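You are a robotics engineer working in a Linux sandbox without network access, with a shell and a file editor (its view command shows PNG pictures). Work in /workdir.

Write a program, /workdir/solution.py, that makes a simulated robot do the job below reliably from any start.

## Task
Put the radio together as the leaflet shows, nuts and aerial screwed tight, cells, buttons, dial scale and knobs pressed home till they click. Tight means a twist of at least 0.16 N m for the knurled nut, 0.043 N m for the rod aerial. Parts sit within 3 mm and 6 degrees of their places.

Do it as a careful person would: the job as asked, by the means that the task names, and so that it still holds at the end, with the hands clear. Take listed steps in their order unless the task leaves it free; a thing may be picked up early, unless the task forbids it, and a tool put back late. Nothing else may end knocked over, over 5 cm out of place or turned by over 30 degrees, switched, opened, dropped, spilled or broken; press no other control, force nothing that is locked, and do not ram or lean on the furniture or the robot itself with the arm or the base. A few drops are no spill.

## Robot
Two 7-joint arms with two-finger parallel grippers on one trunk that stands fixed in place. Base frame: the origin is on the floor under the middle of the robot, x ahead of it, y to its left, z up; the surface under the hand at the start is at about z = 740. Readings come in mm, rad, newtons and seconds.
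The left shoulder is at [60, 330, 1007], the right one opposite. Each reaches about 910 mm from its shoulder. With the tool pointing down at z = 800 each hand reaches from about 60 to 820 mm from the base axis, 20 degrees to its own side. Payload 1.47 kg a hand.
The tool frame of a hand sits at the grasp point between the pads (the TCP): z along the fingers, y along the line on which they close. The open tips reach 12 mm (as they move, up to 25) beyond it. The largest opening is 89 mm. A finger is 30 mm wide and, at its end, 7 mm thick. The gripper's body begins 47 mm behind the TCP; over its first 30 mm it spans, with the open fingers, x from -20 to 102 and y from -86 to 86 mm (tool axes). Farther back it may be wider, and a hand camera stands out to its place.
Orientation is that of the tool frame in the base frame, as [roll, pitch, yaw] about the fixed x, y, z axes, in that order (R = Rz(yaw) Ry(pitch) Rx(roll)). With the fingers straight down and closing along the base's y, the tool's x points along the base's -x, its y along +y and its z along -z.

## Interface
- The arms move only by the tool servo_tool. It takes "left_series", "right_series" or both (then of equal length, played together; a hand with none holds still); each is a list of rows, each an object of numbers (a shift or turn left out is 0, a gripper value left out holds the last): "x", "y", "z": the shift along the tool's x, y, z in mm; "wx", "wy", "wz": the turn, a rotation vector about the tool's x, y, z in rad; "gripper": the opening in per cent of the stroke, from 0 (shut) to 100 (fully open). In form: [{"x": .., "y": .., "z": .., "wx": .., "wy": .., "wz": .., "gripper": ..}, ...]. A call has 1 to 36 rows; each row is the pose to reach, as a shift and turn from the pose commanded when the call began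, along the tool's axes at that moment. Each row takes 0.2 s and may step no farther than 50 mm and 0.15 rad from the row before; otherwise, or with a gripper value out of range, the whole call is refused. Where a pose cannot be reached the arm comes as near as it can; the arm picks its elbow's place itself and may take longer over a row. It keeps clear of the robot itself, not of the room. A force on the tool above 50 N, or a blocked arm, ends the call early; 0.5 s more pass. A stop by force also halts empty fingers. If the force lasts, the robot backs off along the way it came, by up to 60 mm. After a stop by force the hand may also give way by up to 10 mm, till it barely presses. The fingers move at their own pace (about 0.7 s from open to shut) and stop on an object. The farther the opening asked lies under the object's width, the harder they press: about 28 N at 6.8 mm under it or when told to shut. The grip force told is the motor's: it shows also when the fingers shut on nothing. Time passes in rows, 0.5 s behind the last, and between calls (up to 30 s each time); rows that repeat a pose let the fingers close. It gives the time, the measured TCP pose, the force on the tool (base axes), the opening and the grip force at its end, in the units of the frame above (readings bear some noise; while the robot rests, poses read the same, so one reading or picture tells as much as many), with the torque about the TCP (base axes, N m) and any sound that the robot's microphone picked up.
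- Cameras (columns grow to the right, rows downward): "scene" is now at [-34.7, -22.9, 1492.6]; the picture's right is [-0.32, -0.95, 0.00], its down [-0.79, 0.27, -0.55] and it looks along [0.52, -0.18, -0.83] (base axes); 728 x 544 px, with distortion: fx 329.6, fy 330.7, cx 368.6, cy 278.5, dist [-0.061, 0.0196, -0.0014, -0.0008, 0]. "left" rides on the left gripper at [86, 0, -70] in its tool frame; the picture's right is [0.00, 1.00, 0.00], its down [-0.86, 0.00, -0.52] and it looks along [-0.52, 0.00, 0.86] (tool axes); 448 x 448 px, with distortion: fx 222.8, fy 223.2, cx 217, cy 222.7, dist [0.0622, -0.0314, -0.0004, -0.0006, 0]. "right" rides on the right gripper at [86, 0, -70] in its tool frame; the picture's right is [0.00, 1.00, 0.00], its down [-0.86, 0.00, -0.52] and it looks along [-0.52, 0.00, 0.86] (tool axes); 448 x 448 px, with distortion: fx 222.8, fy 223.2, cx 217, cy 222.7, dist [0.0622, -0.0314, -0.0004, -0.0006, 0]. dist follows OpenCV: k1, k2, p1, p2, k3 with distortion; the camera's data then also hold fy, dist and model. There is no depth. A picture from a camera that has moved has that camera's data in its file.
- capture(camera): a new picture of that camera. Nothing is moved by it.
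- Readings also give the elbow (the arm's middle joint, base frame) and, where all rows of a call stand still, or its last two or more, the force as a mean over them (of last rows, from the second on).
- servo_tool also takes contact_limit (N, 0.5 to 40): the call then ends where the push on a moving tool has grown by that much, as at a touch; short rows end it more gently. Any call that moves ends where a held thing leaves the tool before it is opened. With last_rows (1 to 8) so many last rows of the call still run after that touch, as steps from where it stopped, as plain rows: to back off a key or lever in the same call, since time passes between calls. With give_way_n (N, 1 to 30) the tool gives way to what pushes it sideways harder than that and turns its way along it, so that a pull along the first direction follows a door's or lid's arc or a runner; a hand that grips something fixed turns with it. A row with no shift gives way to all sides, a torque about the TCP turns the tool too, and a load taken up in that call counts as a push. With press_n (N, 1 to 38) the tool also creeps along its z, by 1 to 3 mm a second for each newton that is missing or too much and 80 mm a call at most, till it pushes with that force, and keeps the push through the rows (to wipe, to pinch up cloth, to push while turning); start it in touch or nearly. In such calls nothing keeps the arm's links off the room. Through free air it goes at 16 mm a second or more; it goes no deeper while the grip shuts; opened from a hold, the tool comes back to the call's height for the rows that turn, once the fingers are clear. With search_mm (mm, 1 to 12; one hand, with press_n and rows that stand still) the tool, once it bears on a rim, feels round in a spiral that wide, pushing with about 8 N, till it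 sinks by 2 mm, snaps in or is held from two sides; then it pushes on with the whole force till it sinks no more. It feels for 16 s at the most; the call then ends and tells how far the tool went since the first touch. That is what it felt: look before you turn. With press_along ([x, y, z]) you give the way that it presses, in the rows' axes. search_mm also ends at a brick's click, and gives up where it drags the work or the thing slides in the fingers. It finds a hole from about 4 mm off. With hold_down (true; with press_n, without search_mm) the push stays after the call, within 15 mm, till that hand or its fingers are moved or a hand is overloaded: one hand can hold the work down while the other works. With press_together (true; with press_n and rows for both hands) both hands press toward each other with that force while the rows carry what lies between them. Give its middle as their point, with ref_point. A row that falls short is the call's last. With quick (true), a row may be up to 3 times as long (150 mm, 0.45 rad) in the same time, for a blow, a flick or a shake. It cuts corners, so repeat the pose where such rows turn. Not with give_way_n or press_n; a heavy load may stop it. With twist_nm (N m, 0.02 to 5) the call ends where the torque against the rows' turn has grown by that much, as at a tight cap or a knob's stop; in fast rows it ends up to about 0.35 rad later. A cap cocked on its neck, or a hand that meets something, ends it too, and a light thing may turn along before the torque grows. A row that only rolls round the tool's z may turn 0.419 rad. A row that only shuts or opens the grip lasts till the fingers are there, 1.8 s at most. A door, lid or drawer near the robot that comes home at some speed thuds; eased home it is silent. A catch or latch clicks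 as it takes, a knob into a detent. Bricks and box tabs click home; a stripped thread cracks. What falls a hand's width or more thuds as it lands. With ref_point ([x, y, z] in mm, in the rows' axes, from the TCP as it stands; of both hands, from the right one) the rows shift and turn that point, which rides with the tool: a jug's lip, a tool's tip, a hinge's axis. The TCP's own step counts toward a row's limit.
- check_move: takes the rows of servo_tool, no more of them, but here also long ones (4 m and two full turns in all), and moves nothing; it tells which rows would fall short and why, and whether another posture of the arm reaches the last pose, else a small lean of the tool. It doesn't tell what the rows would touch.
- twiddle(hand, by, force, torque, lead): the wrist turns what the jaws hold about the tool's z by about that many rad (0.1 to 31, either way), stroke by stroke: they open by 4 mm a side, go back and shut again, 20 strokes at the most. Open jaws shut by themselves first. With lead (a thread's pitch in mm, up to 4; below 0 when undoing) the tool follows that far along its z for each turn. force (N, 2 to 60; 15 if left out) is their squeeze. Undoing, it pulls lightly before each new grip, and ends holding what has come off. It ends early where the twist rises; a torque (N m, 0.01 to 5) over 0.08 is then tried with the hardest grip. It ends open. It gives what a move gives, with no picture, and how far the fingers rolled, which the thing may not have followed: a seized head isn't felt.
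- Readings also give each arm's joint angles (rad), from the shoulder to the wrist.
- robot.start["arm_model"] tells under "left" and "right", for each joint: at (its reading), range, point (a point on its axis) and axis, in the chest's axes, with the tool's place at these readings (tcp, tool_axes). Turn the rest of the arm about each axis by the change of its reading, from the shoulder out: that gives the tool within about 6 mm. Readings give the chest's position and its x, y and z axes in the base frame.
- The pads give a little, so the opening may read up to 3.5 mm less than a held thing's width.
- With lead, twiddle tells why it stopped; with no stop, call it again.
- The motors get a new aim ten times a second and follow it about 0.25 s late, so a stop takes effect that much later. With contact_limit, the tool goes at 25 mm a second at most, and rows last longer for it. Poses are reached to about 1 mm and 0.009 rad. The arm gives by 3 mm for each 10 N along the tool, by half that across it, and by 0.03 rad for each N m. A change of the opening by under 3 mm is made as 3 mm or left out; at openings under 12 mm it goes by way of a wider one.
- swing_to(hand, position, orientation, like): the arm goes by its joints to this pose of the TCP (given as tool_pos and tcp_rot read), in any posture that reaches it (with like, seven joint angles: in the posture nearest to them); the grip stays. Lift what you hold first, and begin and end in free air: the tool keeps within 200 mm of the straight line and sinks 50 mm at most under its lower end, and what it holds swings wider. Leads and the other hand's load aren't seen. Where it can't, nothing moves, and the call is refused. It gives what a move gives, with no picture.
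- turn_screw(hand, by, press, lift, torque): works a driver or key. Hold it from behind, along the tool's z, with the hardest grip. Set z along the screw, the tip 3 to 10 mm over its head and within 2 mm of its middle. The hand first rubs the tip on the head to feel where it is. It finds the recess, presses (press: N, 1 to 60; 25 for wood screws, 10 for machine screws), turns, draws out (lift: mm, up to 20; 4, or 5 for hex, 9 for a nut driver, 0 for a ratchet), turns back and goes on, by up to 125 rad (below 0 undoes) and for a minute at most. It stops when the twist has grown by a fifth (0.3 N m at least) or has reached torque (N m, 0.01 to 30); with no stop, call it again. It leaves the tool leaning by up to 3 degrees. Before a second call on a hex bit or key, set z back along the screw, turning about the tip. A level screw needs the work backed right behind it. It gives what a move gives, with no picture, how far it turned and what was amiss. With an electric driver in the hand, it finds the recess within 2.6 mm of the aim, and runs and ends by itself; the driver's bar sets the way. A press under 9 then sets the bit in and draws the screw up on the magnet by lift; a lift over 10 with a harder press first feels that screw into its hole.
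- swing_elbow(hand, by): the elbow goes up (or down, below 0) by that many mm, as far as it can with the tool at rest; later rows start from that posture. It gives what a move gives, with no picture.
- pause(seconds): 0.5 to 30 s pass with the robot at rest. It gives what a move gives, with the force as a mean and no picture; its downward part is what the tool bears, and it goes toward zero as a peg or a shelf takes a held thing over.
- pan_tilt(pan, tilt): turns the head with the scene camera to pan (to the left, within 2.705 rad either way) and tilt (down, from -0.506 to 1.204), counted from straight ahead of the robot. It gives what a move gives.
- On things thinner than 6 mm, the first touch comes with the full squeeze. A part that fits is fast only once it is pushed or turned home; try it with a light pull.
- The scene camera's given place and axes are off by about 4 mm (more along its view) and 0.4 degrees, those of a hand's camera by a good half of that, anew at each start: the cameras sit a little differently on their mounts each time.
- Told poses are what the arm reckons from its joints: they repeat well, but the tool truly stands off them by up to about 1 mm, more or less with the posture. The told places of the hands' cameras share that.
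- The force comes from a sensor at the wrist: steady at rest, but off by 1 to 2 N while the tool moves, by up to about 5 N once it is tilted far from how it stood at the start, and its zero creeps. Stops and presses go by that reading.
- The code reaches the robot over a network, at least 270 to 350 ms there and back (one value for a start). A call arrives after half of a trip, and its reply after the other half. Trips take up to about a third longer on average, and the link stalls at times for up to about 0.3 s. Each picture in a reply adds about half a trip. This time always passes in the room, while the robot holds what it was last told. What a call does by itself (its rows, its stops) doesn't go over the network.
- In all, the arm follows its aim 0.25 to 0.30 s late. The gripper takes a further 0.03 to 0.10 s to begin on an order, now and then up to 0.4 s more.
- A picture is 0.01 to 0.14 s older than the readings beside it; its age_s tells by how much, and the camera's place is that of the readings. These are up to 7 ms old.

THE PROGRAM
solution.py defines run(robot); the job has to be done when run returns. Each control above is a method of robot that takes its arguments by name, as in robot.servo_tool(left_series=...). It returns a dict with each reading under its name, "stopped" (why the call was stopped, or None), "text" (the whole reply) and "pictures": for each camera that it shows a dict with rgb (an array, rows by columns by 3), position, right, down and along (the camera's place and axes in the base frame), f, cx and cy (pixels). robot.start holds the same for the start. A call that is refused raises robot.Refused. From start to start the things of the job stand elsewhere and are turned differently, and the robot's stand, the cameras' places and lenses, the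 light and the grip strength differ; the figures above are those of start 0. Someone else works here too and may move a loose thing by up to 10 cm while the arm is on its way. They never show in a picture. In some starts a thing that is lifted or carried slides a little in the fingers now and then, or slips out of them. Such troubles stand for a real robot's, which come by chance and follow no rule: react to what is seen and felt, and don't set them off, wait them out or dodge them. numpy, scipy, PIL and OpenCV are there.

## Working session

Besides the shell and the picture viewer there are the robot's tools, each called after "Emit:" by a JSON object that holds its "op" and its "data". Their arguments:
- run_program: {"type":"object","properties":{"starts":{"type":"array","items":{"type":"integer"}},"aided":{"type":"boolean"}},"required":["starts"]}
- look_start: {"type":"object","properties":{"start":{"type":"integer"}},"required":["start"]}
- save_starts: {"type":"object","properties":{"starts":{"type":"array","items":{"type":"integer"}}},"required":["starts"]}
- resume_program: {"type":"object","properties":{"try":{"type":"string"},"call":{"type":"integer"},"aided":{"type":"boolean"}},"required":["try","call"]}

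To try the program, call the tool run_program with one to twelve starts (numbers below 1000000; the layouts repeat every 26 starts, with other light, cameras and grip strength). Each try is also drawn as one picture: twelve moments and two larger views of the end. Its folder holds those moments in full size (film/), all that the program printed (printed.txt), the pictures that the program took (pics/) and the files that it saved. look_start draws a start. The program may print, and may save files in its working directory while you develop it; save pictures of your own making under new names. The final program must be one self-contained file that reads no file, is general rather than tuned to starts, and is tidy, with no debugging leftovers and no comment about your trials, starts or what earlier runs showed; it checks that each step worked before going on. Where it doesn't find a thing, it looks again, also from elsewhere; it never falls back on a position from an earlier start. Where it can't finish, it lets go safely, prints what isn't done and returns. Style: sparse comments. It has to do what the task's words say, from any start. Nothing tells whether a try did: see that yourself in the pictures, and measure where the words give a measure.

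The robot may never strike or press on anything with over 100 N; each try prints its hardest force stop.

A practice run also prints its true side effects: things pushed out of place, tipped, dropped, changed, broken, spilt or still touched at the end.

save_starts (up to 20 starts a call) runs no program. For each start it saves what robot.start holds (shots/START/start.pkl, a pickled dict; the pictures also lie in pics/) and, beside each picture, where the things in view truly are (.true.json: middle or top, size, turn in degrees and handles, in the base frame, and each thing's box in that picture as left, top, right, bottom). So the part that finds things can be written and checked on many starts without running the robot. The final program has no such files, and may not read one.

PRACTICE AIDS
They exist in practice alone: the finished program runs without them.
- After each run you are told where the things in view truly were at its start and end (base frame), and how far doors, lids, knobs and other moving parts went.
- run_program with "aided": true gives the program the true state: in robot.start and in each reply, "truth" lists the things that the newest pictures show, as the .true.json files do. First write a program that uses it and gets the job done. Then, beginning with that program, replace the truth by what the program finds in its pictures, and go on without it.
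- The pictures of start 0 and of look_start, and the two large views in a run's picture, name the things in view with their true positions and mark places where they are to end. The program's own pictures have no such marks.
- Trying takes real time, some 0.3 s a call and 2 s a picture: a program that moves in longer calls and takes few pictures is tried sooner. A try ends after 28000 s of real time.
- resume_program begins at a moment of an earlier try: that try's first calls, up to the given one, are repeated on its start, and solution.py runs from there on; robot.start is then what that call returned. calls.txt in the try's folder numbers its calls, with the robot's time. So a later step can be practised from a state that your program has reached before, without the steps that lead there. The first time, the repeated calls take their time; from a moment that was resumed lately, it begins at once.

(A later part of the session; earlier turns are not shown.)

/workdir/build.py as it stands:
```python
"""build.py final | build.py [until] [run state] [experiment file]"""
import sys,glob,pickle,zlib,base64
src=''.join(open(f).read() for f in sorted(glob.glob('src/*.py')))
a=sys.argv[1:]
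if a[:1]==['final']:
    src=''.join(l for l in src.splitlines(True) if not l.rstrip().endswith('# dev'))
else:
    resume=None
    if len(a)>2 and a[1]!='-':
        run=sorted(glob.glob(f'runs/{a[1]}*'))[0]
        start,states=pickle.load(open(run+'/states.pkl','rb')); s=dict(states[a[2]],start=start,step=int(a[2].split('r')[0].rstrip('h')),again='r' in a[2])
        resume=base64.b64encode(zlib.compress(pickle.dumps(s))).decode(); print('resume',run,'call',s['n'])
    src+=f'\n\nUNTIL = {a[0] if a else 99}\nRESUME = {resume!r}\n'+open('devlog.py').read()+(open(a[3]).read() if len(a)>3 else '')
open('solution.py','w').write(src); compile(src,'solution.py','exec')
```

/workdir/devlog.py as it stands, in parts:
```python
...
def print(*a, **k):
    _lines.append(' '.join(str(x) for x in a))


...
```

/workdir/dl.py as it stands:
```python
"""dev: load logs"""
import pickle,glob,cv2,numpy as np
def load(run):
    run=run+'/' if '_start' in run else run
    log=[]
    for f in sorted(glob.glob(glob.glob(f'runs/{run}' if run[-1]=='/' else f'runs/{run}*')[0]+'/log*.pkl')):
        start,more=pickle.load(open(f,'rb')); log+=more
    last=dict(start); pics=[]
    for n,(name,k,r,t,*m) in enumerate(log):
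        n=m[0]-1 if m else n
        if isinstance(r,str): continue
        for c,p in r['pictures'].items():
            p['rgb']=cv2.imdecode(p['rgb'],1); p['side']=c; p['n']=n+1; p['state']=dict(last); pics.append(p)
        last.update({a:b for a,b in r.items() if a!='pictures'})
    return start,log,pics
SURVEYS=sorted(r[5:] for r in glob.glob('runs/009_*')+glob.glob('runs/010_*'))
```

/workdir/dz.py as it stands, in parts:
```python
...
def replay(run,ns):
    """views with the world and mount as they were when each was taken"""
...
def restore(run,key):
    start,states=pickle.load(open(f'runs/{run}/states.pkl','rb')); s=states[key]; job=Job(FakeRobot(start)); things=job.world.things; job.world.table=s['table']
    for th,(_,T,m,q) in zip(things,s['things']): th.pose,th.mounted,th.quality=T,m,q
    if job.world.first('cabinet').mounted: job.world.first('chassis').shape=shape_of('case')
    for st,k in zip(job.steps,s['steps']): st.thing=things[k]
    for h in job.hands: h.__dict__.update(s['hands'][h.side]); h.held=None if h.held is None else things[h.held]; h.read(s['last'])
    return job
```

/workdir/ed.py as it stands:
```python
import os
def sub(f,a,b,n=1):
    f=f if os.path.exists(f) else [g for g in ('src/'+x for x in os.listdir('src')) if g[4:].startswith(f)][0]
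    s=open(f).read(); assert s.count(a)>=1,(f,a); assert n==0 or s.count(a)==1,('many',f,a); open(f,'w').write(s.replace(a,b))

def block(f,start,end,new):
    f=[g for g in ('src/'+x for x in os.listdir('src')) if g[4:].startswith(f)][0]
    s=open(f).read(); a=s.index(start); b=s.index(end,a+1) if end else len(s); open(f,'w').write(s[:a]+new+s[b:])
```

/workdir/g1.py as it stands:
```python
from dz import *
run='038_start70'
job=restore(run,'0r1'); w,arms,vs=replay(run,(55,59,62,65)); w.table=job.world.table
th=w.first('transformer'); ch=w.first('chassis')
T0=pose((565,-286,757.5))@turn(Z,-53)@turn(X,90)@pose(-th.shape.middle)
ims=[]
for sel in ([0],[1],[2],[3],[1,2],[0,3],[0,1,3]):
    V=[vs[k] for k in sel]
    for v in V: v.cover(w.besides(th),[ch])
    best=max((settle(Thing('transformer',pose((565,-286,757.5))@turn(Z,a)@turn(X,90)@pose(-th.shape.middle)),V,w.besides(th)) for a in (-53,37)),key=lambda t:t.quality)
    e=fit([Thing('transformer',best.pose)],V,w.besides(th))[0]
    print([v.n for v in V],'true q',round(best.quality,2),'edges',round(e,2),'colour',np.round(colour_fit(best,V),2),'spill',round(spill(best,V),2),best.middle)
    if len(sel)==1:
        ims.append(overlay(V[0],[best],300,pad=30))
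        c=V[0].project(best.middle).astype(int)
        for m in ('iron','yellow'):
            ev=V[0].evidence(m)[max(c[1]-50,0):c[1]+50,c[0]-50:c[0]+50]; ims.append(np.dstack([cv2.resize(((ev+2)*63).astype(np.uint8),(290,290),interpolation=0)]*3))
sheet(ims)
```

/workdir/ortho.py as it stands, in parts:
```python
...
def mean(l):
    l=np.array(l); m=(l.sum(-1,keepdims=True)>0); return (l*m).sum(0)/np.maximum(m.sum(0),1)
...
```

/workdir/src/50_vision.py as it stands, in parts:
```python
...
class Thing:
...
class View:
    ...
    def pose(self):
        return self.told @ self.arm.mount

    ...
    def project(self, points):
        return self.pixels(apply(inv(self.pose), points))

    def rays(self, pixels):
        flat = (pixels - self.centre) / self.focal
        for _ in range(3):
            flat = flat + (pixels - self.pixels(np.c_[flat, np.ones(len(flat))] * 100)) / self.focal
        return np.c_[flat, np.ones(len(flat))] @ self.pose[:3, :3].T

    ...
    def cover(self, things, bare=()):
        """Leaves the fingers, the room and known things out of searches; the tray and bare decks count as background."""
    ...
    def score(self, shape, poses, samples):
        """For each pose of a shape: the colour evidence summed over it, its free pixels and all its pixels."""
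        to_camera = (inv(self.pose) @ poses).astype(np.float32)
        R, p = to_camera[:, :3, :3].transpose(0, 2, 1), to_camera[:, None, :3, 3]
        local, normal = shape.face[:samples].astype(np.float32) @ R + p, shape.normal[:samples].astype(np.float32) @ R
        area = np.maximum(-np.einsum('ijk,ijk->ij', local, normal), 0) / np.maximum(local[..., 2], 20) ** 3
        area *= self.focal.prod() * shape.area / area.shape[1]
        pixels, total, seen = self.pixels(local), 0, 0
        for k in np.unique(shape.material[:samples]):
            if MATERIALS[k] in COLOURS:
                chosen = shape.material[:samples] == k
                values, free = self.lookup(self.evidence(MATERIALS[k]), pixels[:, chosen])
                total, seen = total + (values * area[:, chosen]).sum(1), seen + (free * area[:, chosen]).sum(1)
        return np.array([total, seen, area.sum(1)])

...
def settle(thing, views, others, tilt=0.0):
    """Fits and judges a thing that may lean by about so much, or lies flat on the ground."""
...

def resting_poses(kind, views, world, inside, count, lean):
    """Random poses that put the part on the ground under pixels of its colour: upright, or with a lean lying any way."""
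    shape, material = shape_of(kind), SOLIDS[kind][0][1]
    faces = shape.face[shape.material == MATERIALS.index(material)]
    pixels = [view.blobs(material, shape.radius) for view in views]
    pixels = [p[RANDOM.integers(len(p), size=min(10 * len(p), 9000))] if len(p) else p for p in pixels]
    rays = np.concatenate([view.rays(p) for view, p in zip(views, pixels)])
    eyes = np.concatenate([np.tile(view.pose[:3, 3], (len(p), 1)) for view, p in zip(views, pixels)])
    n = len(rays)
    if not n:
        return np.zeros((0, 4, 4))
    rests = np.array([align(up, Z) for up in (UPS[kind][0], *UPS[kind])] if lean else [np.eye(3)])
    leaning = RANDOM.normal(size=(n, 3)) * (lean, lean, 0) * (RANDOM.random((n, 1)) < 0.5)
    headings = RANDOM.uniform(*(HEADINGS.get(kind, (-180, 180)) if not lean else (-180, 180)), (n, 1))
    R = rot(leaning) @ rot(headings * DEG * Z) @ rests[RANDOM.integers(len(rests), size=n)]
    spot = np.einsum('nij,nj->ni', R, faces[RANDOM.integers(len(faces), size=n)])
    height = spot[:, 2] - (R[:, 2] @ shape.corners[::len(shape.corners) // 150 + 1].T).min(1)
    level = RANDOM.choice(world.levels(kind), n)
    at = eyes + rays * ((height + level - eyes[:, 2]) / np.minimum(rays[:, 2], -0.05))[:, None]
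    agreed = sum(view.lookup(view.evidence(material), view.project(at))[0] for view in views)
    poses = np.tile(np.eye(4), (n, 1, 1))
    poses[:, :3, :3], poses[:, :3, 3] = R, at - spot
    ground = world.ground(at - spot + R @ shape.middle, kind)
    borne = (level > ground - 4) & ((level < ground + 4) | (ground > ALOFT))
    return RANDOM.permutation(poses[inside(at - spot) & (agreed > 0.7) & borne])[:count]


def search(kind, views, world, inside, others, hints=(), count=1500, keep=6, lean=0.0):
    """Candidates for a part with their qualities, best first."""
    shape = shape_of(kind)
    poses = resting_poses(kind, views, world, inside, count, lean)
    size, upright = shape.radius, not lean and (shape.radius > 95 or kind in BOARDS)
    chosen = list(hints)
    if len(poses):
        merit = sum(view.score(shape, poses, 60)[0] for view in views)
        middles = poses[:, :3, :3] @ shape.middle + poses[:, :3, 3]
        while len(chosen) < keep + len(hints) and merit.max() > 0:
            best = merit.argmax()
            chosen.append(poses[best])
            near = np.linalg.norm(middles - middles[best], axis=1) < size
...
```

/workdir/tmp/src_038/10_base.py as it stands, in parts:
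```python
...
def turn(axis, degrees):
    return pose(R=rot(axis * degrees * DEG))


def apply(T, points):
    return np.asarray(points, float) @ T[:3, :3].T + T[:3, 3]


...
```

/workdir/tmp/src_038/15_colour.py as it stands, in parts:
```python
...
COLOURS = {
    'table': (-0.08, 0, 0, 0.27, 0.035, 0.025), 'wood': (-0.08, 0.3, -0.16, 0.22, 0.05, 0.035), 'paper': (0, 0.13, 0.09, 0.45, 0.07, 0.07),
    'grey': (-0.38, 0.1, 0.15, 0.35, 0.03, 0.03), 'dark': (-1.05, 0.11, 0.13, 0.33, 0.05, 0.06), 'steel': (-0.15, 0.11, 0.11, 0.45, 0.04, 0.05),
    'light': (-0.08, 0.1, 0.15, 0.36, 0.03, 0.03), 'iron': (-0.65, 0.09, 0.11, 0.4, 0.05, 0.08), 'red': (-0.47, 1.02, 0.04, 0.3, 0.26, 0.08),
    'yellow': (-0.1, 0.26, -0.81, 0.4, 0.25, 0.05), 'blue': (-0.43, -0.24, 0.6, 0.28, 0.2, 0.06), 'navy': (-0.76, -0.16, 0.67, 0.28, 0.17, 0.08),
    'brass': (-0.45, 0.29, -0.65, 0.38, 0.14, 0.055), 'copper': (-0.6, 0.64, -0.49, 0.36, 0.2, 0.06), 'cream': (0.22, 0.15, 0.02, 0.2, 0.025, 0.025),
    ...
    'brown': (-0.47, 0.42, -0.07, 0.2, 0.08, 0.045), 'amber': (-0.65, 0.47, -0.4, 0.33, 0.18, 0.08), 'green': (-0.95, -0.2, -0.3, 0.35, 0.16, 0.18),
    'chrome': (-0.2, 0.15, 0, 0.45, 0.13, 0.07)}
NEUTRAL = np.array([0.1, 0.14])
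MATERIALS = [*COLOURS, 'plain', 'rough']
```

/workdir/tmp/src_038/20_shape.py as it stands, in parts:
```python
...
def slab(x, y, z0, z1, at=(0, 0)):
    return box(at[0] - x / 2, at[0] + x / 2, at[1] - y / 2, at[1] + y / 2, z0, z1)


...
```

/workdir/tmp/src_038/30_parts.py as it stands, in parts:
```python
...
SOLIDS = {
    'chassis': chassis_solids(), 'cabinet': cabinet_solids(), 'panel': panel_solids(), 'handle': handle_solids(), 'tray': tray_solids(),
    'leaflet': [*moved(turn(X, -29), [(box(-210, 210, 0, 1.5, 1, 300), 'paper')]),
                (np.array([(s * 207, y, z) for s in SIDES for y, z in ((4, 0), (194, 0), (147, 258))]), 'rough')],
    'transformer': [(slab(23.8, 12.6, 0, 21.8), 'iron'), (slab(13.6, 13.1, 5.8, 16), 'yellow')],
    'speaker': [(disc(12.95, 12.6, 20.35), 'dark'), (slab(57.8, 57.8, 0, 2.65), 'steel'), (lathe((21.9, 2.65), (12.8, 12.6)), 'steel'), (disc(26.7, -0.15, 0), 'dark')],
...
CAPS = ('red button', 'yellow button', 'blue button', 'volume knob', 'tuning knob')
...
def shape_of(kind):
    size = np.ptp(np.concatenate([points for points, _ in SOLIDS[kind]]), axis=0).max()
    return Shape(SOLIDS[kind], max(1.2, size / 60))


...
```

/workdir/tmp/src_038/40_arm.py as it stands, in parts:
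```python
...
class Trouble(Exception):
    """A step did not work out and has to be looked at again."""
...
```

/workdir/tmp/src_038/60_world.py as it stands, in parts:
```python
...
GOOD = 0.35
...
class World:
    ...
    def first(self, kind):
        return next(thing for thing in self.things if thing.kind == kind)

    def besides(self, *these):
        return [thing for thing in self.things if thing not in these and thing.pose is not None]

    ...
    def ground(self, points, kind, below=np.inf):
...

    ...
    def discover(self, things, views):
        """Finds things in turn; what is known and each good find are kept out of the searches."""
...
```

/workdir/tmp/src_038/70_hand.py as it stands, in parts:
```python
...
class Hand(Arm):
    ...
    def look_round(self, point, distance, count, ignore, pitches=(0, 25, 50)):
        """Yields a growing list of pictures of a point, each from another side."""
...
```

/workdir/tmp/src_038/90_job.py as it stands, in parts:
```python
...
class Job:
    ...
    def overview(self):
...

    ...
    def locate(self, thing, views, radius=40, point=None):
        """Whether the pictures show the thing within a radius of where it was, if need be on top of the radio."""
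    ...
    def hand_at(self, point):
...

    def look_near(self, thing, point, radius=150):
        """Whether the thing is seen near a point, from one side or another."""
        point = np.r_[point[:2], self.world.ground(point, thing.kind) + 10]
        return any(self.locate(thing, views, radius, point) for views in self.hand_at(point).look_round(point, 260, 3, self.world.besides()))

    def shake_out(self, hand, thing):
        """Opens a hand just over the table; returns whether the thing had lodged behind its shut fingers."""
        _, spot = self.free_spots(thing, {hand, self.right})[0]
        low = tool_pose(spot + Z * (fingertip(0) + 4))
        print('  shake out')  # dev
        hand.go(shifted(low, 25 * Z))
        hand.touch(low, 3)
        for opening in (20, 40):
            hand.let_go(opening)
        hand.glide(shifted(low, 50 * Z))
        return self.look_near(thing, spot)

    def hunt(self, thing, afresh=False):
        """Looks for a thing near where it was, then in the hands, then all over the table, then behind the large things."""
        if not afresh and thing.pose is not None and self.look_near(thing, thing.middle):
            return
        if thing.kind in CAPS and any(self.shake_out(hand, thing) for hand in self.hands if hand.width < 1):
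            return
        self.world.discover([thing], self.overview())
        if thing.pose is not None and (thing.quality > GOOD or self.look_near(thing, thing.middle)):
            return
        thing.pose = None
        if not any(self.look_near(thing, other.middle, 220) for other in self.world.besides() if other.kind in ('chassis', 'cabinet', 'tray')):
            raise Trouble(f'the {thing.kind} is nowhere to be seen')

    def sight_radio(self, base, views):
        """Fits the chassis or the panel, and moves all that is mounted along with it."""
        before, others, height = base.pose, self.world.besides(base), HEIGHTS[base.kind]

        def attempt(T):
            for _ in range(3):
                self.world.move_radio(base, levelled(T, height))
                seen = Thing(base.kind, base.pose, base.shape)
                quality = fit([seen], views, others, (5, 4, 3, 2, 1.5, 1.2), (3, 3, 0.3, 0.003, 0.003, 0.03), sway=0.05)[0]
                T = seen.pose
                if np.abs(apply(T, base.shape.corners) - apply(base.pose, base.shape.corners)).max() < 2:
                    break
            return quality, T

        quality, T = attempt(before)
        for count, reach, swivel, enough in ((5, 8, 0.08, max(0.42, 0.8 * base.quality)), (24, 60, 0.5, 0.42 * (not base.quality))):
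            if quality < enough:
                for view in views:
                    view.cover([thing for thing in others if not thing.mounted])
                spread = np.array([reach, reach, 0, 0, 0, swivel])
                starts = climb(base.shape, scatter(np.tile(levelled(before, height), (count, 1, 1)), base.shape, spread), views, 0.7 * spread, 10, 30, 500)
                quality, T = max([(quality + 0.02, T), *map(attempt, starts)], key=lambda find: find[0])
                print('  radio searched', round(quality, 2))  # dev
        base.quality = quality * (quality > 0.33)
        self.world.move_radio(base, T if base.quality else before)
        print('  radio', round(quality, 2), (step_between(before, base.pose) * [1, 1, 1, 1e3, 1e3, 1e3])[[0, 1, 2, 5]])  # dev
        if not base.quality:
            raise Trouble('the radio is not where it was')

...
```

View /workdir/tmp/a.png

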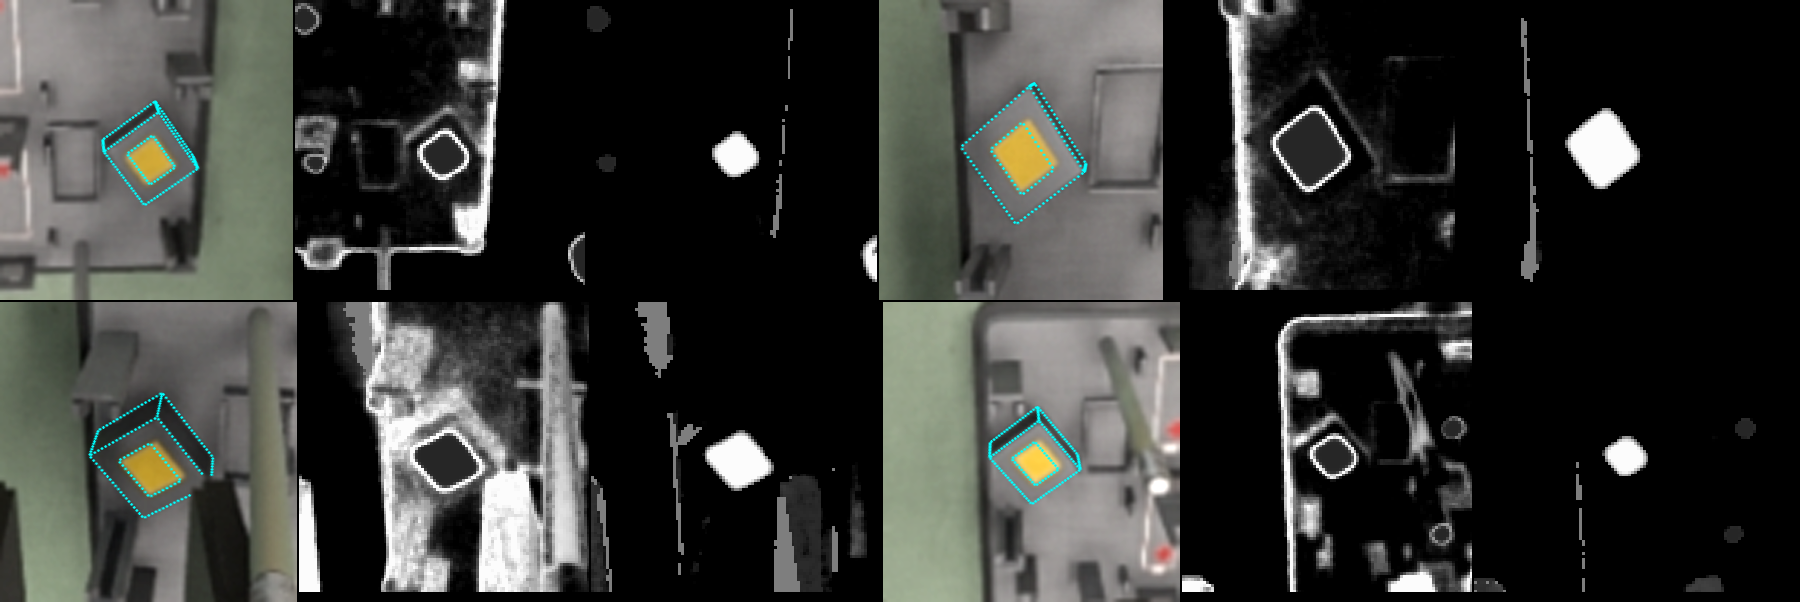

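```bash
cd /workdir && cat >> g1.py <<'E'
V=vs
for v in V: v.cover(w.besides(th),[ch])
for a in (-53,37):
    t=settle(Thing('transformer',pose((565,-286,757.5))@turn(Z,a)@turn(X,90)@pose(-th.shape.middle)),V,w.besides(th)); print(a,t.quality)
    for v in V:
        c=v.project(t.middle); px=np.argwhere(v.colours[...,2]<-0.35)[:,::-1]; px=px[np.linalg.norm(px-c,axis=1)<30]
        r=v.rays(px); e=v.pose[:3,3]; P=apply(inv(t.pose),e+r*((764-e[2])/r[:,2:]))
        print('  ',v.n,'size',(P.std(0)*12**.5).round(1),'mid',P.mean(0).round(1))
E
python3 g1.py | tail -10; cat loc.py | head -40
```

```text
-53 0.2724942838177557
   55 size [11.8  0.  10.8] mid [-0.1  6.9  9.8]
   59 size [12.  0. 11.] mid [-0.2  6.9 10.2]
   62 size [12.9  0.  11.8] mid [-0.3  6.9 10.1]
   65 size [11.3  0.  10.5] mid [-0.4  6.9  9.8]
37 0.13494057801550693
   55 size [10.8  0.  11.8] mid [ 2.   8.4 11.3]
   59 size [11.  0. 12.] mid [ 1.7  8.4 11.2]
   62 size [11.8  0.  12.9] mid [ 1.7  8.4 11.1]
   65 size [10.5  0.  11.3] mid [ 2.   8.4 10.9]
"""loc.py run kind n,n,.. [size]: redo a locate offline and draw it"""
from dz import *
ims=[]
for spec in sys.argv[2:]:
    kind,ns=spec.split(':'); ns=tuple(map(int,ns.split(',')))
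    w,arms,vs=replay(sys.argv[1],ns); c=[t for t in w.besides() if t.kind.startswith(kind) and not t.mounted] or [t for t in w.besides() if t.kind.startswith(kind)]
    t=min(c,key=lambda t:np.linalg.norm(t.middle-vs[-1].tool[:3,3])); T=t.pose
    for v in vs: v.cover(w.besides(t))
    ok=w.find(t,vs,around(t.middle,40+t.shape.radius),GOOD,.7); print(kind,ok,round(t.quality,2),t.middle,step_between(T,t.pose)*[1,1,1,1e3,1e3,1e3])
    ims+=[label(overlay(v,[t],440,others=w.besides(t),pad=12),v.n) for v in vs]
sheet(ims)
```

```bash
cd /workdir && cat > g2.py <<'E'
"""re-locate the transformer in all logged locates"""
from dz import *
import os,dz
dz.print=lambda *a,**k:None
out=[]
for run in sorted(map(os.path.basename,glob.glob('runs/03[368]*'))):
    R=[r for r in pickle.load(open(f'runs/{run}/records.pkl','rb')) if r[0]=='locate' and r[3][r[1]][0]=='transformer']
    if run=='038_start70' or not R: continue
    job=restore(run,'0'); r=R[0]; start,log,pics=dl.load(run); first=[p['n'] for p in pics[:12]]
    w,arms,vs=replay(run,tuple(r[2])+tuple(first)); w.table=job.world.table; job.world=w; th=w.things[r[1]]; true=apply(r[3][r[1]][1],th.shape.middle)
    job.locate(th,vs[12:]); a=(th.quality,np.linalg.norm(th.middle-true))
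    w.discover([th],vs[:12]); b=(th.quality,np.linalg.norm(th.middle-true) if th.pose is not None else 999)
    out.append(a+b)
print(np.array(out).T.round(2))
E
python3 g2.py; python3 - <<'E'
from ed import *
sub('15',"""    'chrome': (-0.2, 0.15, 0, 0.45, 0.13, 0.07)}""","""    'chrome': (-0.2, 0.15, 0, 0.45, 0.13, 0.07), 'label': (-0.2, 0.26, -0.75, 0.45, 0.25, 0.05)}""")
sub('15',"""MATERIALS = [*COLOURS, 'plain', 'rough']""","""MATERIALS = [*COLOURS, 'plain', 'rough']
# Its label is all that tells the transformer from the chassis and from shadows.
WEIGHTS = np.float32([4 if material == 'label' else 1 for material in MATERIALS])""")
sub('30',"(slab(13.6, 13.1, 5.8, 16), 'yellow')","(slab(12.4, 13.1, 5.4, 16.4), 'label')")
sub('50',"area *= self.focal.prod() * shape.area / area.shape[1]","area *= self.focal.prod() * shape.area / area.shape[1] * WEIGHTS[shape.material[:samples]]")
sub('50',"""def resting_poses(kind, views, world, inside, count, lean):
    \"\"\"Random poses that put the part on the ground under pixels of its colour: upright, or with a lean lying any way.\"\"\"
    shape, material = shape_of(kind), SOLIDS[kind][0][1]
""","""def resting_poses(kind, material, views, world, inside, count, lean):
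    \"\"\"Random poses that put the part on the ground under pixels of a material: upright, or with a lean lying any way.\"\"\"
    shape = shape_of(kind)
""")
sub('50',"""    poses = resting_poses(kind, views, world, inside, count, lean)
""","""    materials = [material for k, (_, material) in enumerate(SOLIDS[kind]) if k == 0 or material == 'label']
    poses = np.concatenate([resting_poses(kind, material, views, world, inside, count, lean) for material in materials])
""")
E
python3 g2.py
cat > g3.py <<'E'
from dz import *
run='038_start70'
job=restore(run,'0r1'); w,arms,vs=replay(run,(55,59,62,65)); w.table=job.world.table; job.world=w; th=w.first('transformer')
for sel in ([0],[1],[2],[3],[1,2],[0,3],[0,1,3]):
    th.pose=pose((590,-280,751)); print(sel); job.locate(th,[vs[k] for k in sel],150,np.array([565,-286,757.5]))
E
python3 g3.py
```

```text
[[0.59 0.54 0.61 0.53 0.72 0.6  0.58 0.71 0.67 0.75 0.71 0.64 0.66 0.68 0.64 0.62 0.69 0.56 0.65 0.69 0.67 0.56 0.59 0.74 0.47 0.74]
 [0.   0.   0.   0.   0.   0.   2.88 0.01 0.   0.   0.   0.   0.   0.   0.   0.   0.   0.   0.   0.   0.01 0.04 0.   0.   0.01 0.  ]
 [0.62 0.59 0.44 0.54 0.4  0.48 0.56 0.29 0.48 0.45 0.51 0.48 0.47 0.61 0.41 0.51 0.28 0.63 0.44 0.55 0.54 0.48 0.59 0.51 0.52 0.4 ]
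 [0.75 0.92 0.97 1.22 1.82 1.05 2.96 0.43 1.09 0.71 0.74 2.41 2.38 0.46 0.57 0.5  0.97 1.28 4.05 0.53 1.91 1.06 1.23 0.65 0.53 0.05]]
[[0.63 0.54 0.6  0.53 0.72 0.61 0.67 0.71 0.65 0.75 0.7  0.64 0.67 0.64 0.64 0.62 0.71 0.56 0.65 0.71 0.68 0.54 0.59 0.71 0.48 0.73]
 [0.1  0.01 0.   0.01 0.01 0.01 0.08 0.01 0.01 0.   0.   0.01 0.01 0.01 0.01 0.   0.67 0.01 0.02 0.02 0.01 0.04 0.   0.   0.03 0.01]
 [0.46 0.6  0.47 0.53 0.52 0.5  0.56 0.34 0.49 0.48 0.56 0.53 0.45 0.63 0.49 0.51 0.3  0.63 0.46 0.48 0.55 0.49 0.6  0.54 0.54 0.44]
 [0.94 0.94 0.98 1.23 1.27 1.06 2.96 0.52 1.11 0.74 0.76 2.34 2.47 0.46 0.57 0.57 0.91 1.22 4.03 0.51 1.89 1.05 1.24 0.65 0.51 0.05]]
[0]
  locate transformer True 0.46 [ 566.   -285.21  757.28] moved [ 1.    0.79 -0.22] tilt 90.0 BARE
[1]
  locate transformer True 0.46 [ 565.1  -283.91  761.12] moved [0.1  2.09 3.62] tilt 84.3 BARE
[2]
  locate transformer True 0.55 [ 565.21 -285.78  757.28] moved [ 0.21  0.22 -0.22] tilt 90.0 BARE
[3]
  locate transformer True 0.52 [ 605.4  -182.86  756.19] moved [ 40.4  103.14  -1.31] tilt 87.2 BARE
[1, 2]
  locate transformer True 0.47 [ 565.35 -286.05  757.28] moved [ 0.35 -0.05 -0.22] tilt 90.0 BARE
[0, 3]
  locate transformer True 0.48 [ 565.67 -285.22  757.28] moved [ 0.67  0.78 -0.22] tilt 90.0 BARE
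[0, 1, 3]
  locate transformer True 0.41 [ 565.63 -285.51  757.28] moved [ 0.63  0.49 -0.22] tilt 90.0 BARE
```

```bash
cd /workdir && python3 - <<'E'
from ed import *
sub('15',"[4 if material","[6 if material")
block('90',"    def look_near","    def shake_out",'''    def look_near(self, thing, point, radius=150, sure=0.62):
        """Whether the thing is seen near a point: surely from one side, or else from several."""
        point = np.r_[point[:2], self.world.ground(point, thing.kind) + 10]
        return any(self.locate(thing, views, radius, point) and (len(views) > 1 or thing.quality >= sure)
                   for views in self.hand_at(point).look_round(point, 260, 3, self.world.besides()))

''')
block('90',"    def hunt","    def sight_radio",'''    def hunt(self, thing, afresh=False):
        """Looks for a thing near where it was, then in the hands, then all over the table, then round the large things."""
        last = [] if afresh or thing.pose is None else [thing.middle]
        if any(self.look_near(thing, point) for point in last):
            return
        if thing.kind in CAPS and any(self.shake_out(hand, thing) for hand in self.hands if hand.width < 1):
            return
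        self.world.discover([thing], self.overview())
        if thing.pose is not None and (thing.quality > GOOD or self.look_near(thing, thing.middle)):
            return
        if any(self.look_near(thing, other.middle, 220) for other in self.world.besides(thing) if other.kind in ('chassis', 'cabinet', 'tray')):
            return
        if not any(self.look_near(thing, point, sure=GOOD) for point in last):
            thing.pose = None
            raise Trouble(f'the {thing.kind} is nowhere to be seen')

''')
E
python3 g3.py | grep locate; python3 g2.py; python3 build.py 2 038_start70 0r1
```

```text
  locate transformer True 0.53 [ 565.99 -285.21  757.28] moved [ 0.99  0.79 -0.22] tilt 90.0 BARE
  locate transformer True 0.55 [ 565.72 -284.88  760.48] moved [0.72 1.12 2.98] tilt 84.2 BARE
  locate transformer True 0.56 [ 565.21 -285.78  757.28] moved [ 0.21  0.22 -0.22] tilt 90.0 BARE
  locate transformer True 0.54 [ 605.52 -182.44  755.67] moved [ 40.52 103.56  -1.83] tilt 89.1 BARE
  locate transformer True 0.53 [ 565.34 -286.06  757.28] moved [ 0.34 -0.06 -0.22] tilt 90.0 BARE
  locate transformer True 0.53 [ 565.67 -285.22  757.28] moved [ 0.67  0.78 -0.22] tilt 90.0 BARE
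  locate transformer True 0.47 [ 565.62 -285.51  757.28] moved [ 0.62  0.49 -0.22] tilt 90.0 BARE
[[0.6  0.51 0.54 0.49 0.73 0.6  0.67 0.71 0.59 0.75 0.65 0.63 0.65 0.64 0.61 0.59 0.7  0.54 0.65 0.71 0.69 0.59 0.54 0.64 0.48 0.72]
 [0.18 0.   0.   0.01 0.01 0.01 0.08 0.02 0.   0.   0.   0.01 0.01 1.   0.01 1.28 0.01 0.01 0.02 0.02 0.01 2.82 1.28 0.   0.02 0.01]
 [0.46 0.6  0.48 0.53 0.54 0.51 0.57 0.35 0.49 0.49 0.58 0.54 0.48 0.63 0.52 0.51 0.31 0.63 0.53 0.44 0.55 0.5  0.59 0.55 0.54 0.46]
 [0.99 0.94 0.98 1.23 1.26 1.06 2.96 0.48 1.11 0.74 0.76 2.34 2.67 0.46 0.57 0.57 0.9  1.26 3.39 1.33 1.89 1.06 1.23 0.65 0.5  0.05]]
resume runs/038_start70 call 53
```

```bash
cd /workdir && python3 - <<'E'
from ed import *
sub('15',"[6 if material","[5 if material")
E
python3 g3.py | grep locate | cut -c1-60; python3 g2.py; python3 build.py 2 038_start70 0r1; sed -n 50,56p runs/038_start70/calls.txt
```

```text
  locate transformer True 0.49 [ 566.44 -286.5   761.67] mov
  locate transformer True 0.52 [ 564.04 -288.18  749.88] mov
  locate transformer True 0.56 [ 565.21 -285.78  757.28] mov
  locate transformer True 0.52 [ 605.34 -182.75  756.44] mov
  locate transformer True 0.5 [ 565.35 -286.05  757.28] move
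  locate transformer True 0.5 [ 565.67 -285.22  757.28] move
  locate transformer True 0.43 [ 565.62 -285.51  757.28] mov
[[0.63 0.54 0.57 0.52 0.73 0.6  0.67 0.71 0.62 0.75 0.68 0.64 0.66 0.61 0.63 0.61 0.7  0.56 0.65 0.71 0.69 0.6  0.57 0.67 0.48 0.73]
 [0.1  0.01 0.   0.01 0.01 0.01 0.08 0.02 0.01 0.   0.   0.01 0.01 0.01 0.01 0.01 0.01 0.01 0.02 0.02 0.01 2.82 0.   0.   0.03 0.01]
 [0.46 0.6  0.47 0.53 0.53 0.51 0.57 0.34 0.49 0.49 0.57 0.53 0.44 0.63 0.5  0.51 0.3  0.63 0.48 0.45 0.55 0.5  0.6  0.54 0.54 0.45]
 [1.   0.94 0.98 1.23 1.27 1.06 2.96 0.49 1.11 0.74 0.76 2.34 2.72 0.46 0.57 0.57 0.91 1.26 4.03 1.33 1.9  1.06 1.23 0.65 0.51 0.05]]
resume runs/038_start70 call 53
50 117.6 s servo_tool
51 118.0 s capture
52 119.2 s servo_tool
53 120.8 s pause
54 122.1 s servo_tool
55 122.5 s capture
56 128.8 s servo_tool
```

Emit:
{"op": "resume_program", "data": {"try": "038_start70", "call": 53, "aided": true}}

```text
start 70: the program ran to its end; ended at 397 s after 153 calls; force stops 0; side effects: none; picture: runs/039_start70/film.png
truly, at the start (base frame, mm): radio chassis middle [590.0, -322.0, 796.0], turned -89.0 degrees; transformer middle [358.0, -129.0, 751.0], turned -108.0 degrees; square speaker middle [753.0, 112.0, 756.0], turned 66.0 degrees; amplifier board middle [704.0, -13.0, 783.0], turned -90.0 degrees; tuner board middle [705.0, -89.0, 778.0], turned -90.0 degrees; ferrite rod middle [536.0, -181.0, 746.0], turned 2.0 degrees; radio cabinet middle [715.0, -612.0, 784.0], turned -48.0 degrees; control panel middle [436.0, -558.0, 750.0], turned -21.0 degrees; carrying handle middle [704.0, -369.0, 758.0], turned -109.0 degrees; radio cell middle [508.0, 15.0, 761.0], turned -128.0 degrees; radio cell middle [613.0, 218.0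, 753.0], turned -37.0 degrees; radio cell middle [536.0, 95.0, 761.0], turned -4.0 degrees; knurled nut middle [386.0, -372.0, 746.0], turned -144.0 degrees; knurled nut middle [401.0, -197.0, 746.0], turned -166.0 degrees; red band button middle [765.0, -12.0, 746.0], turned -174.0 degrees; yellow band button middle [494.0, -230.0, 746.0], turned -175.0 degrees
truly, at the end (base frame, mm): radio chassis middle [582.0, -313.0, 796.0], turned -91.0 degrees; transformer middle [584.0, -272.0, 762.0], turned 89.0 degrees; square speaker middle [557.0, -275.0, 780.0], turned 179.0 degrees; amplifier board middle [704.0, -13.0, 783.0], turned -90.0 degrees; tuner board middle [705.0, -89.0, 778.0], turned -90.0 degrees; ferrite rod middle [536.0, -181.0, 746.0], turned 2.0 degrees; radio cabinet middle [715.0, -612.0, 784.0], turned -48.0 degrees; control panel middle [436.0, -558.0, 750.0], turned -21.0 degrees; carrying handle middle [704.0, -369.0, 758.0], turned -109.0 degrees; radio cell middle [508.0, 15.0, 761.0], turned -128.0 degrees; radio cell middle [613.0, 218.0, 753.0], turned -37.0 degrees; radio cell middle [536.0, 95.0, 761.0], turned -4.0 degrees; knurled nut middle [386.0, -372.0, 746.0], turned -144.0 degrees; knurled nut middle [401.0, -197.0, 746.0], turned -166.0 degrees; red band button middle [765.0, -12.0, 746.0], turned -174.0 degrees; yellow band button middle [494.0, -230.0, 746.0], turned -175.0 degrees
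2 done; speaker: the speaker has slipped out of the left hand ; real 300 cpu 23 MB 157 calls 206 in calls 278
```

```bash
cd /workdir && python3 build.py && wc -l solution.py && ls && ls runs 2>/dev/null | tail -30; cat build.py; cat show.sh
```

```text
2237 solution.py
an.py
ba.py
build.py
cam.py
cs.py
ct.py
devlog.py
dl.py
dv.py
dz.py
e1.py
e2.py
e3.py
e4.py
e5.py
e6.py
e7.py
e8.py
e9.py
ed.py
f1.py
f2.py
f3.py
fr.py
g1.py
g2.py
g3.py
ins.py
lf.py
loc.py
low.py
lq.py
mf.py
mkdrop.py
mont.py
ortho.py
ov.py
pics
q.py
q2.py
rp.py
runs
shots
show.sh
slips.py
solution.py
sq.sh
src
start0
t1.py
t10.py
t2.py
t3.py
t4.py
t5.py
t6.py
t7.py
t8.py
t9.py
tab.py
tb.py
tmp
xlib.py
034_start9
035_start32
036_start35
036_start36
036_start37
036_start38
036_start42
036_start48
036_start49
036_start50
036_start53
037_start52
037_start54
037_start55
037_start56
037_start57
037_start58
037_start59
037_start60
037_start65
038_start52
038_start66
038_start67
038_start69
038_start70
038_start71
038_start72
038_start73
038_start77
039_start70
"""build.py final | build.py [until] [run state] [experiment file]"""
import sys,glob,pickle,zlib,base64
src=''.join(open(f).read() for f in sorted(glob.glob('src/*.py')))
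a=sys.argv[1:]
if a[:1]==['final']:
    src=''.join(l for l in src.splitlines(True) if not l.rstrip().endswith('# dev'))
else:
    resume=None
    if len(a)>2 and a[1]!='-':
        run=sorted(glob.glob(f'runs/{a[1]}*'))[0]
        start,states=pickle.load(open(run+'/states.pkl','rb')); s=dict(states[a[2]],start=start,step=int(a[2].split('r')[0].rstrip('h')),again='r' in a[2])
        resume=base64.b64encode(zlib.compress(pickle.dumps(s))).decode(); print('resume',run,'call',s['n'])
    src+=f'\n\nUNTIL = {a[0] if a else 99}\nRESUME = {resume!r}\n'+open('devlog.py').read()+(open(a[3]).read() if len(a)>3 else '')
open('solution.py','w').write(src); compile(src,'solution.py','exec')
#!/bin/bash
# show.sh run [from] [to]: compact view of dev.txt (ALL=1 shows plain moves too)
f=$(ls -d runs/$1* | head -1)/dev.txt
awk -v a="$2" -v b="$3" 'on&&b!=""&&index($0,b){print;exit} a==""||index($0,a){on=1} on' $f | grep -v '^STEP' | if [ -n "$CAP" ]; then cat; else grep -v '\] capture'; fi |
 sed -e "s/hardest press of base, trunk or arm so far: [0-9]* N//; s/stops so far: [0-9]*//; s/ | *$/ /; s/contact_limit/cl/; s/[{}',]//g; s/  */ /g; s/stopped in row \([0-9]*\) ([a-z]* hand): the force on the tool changed by as much as was asked.*got/TOUCH \1/; s/; the commanded pose is now//; s/\[ /[/g; s/ \]/]/g" |
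 if [ -n "$ALL" ]; then cat; else grep -v '^ \[[0-9]*\] .* w [-0-9.]* $'; fi | cut -c1-${W:-220}
```

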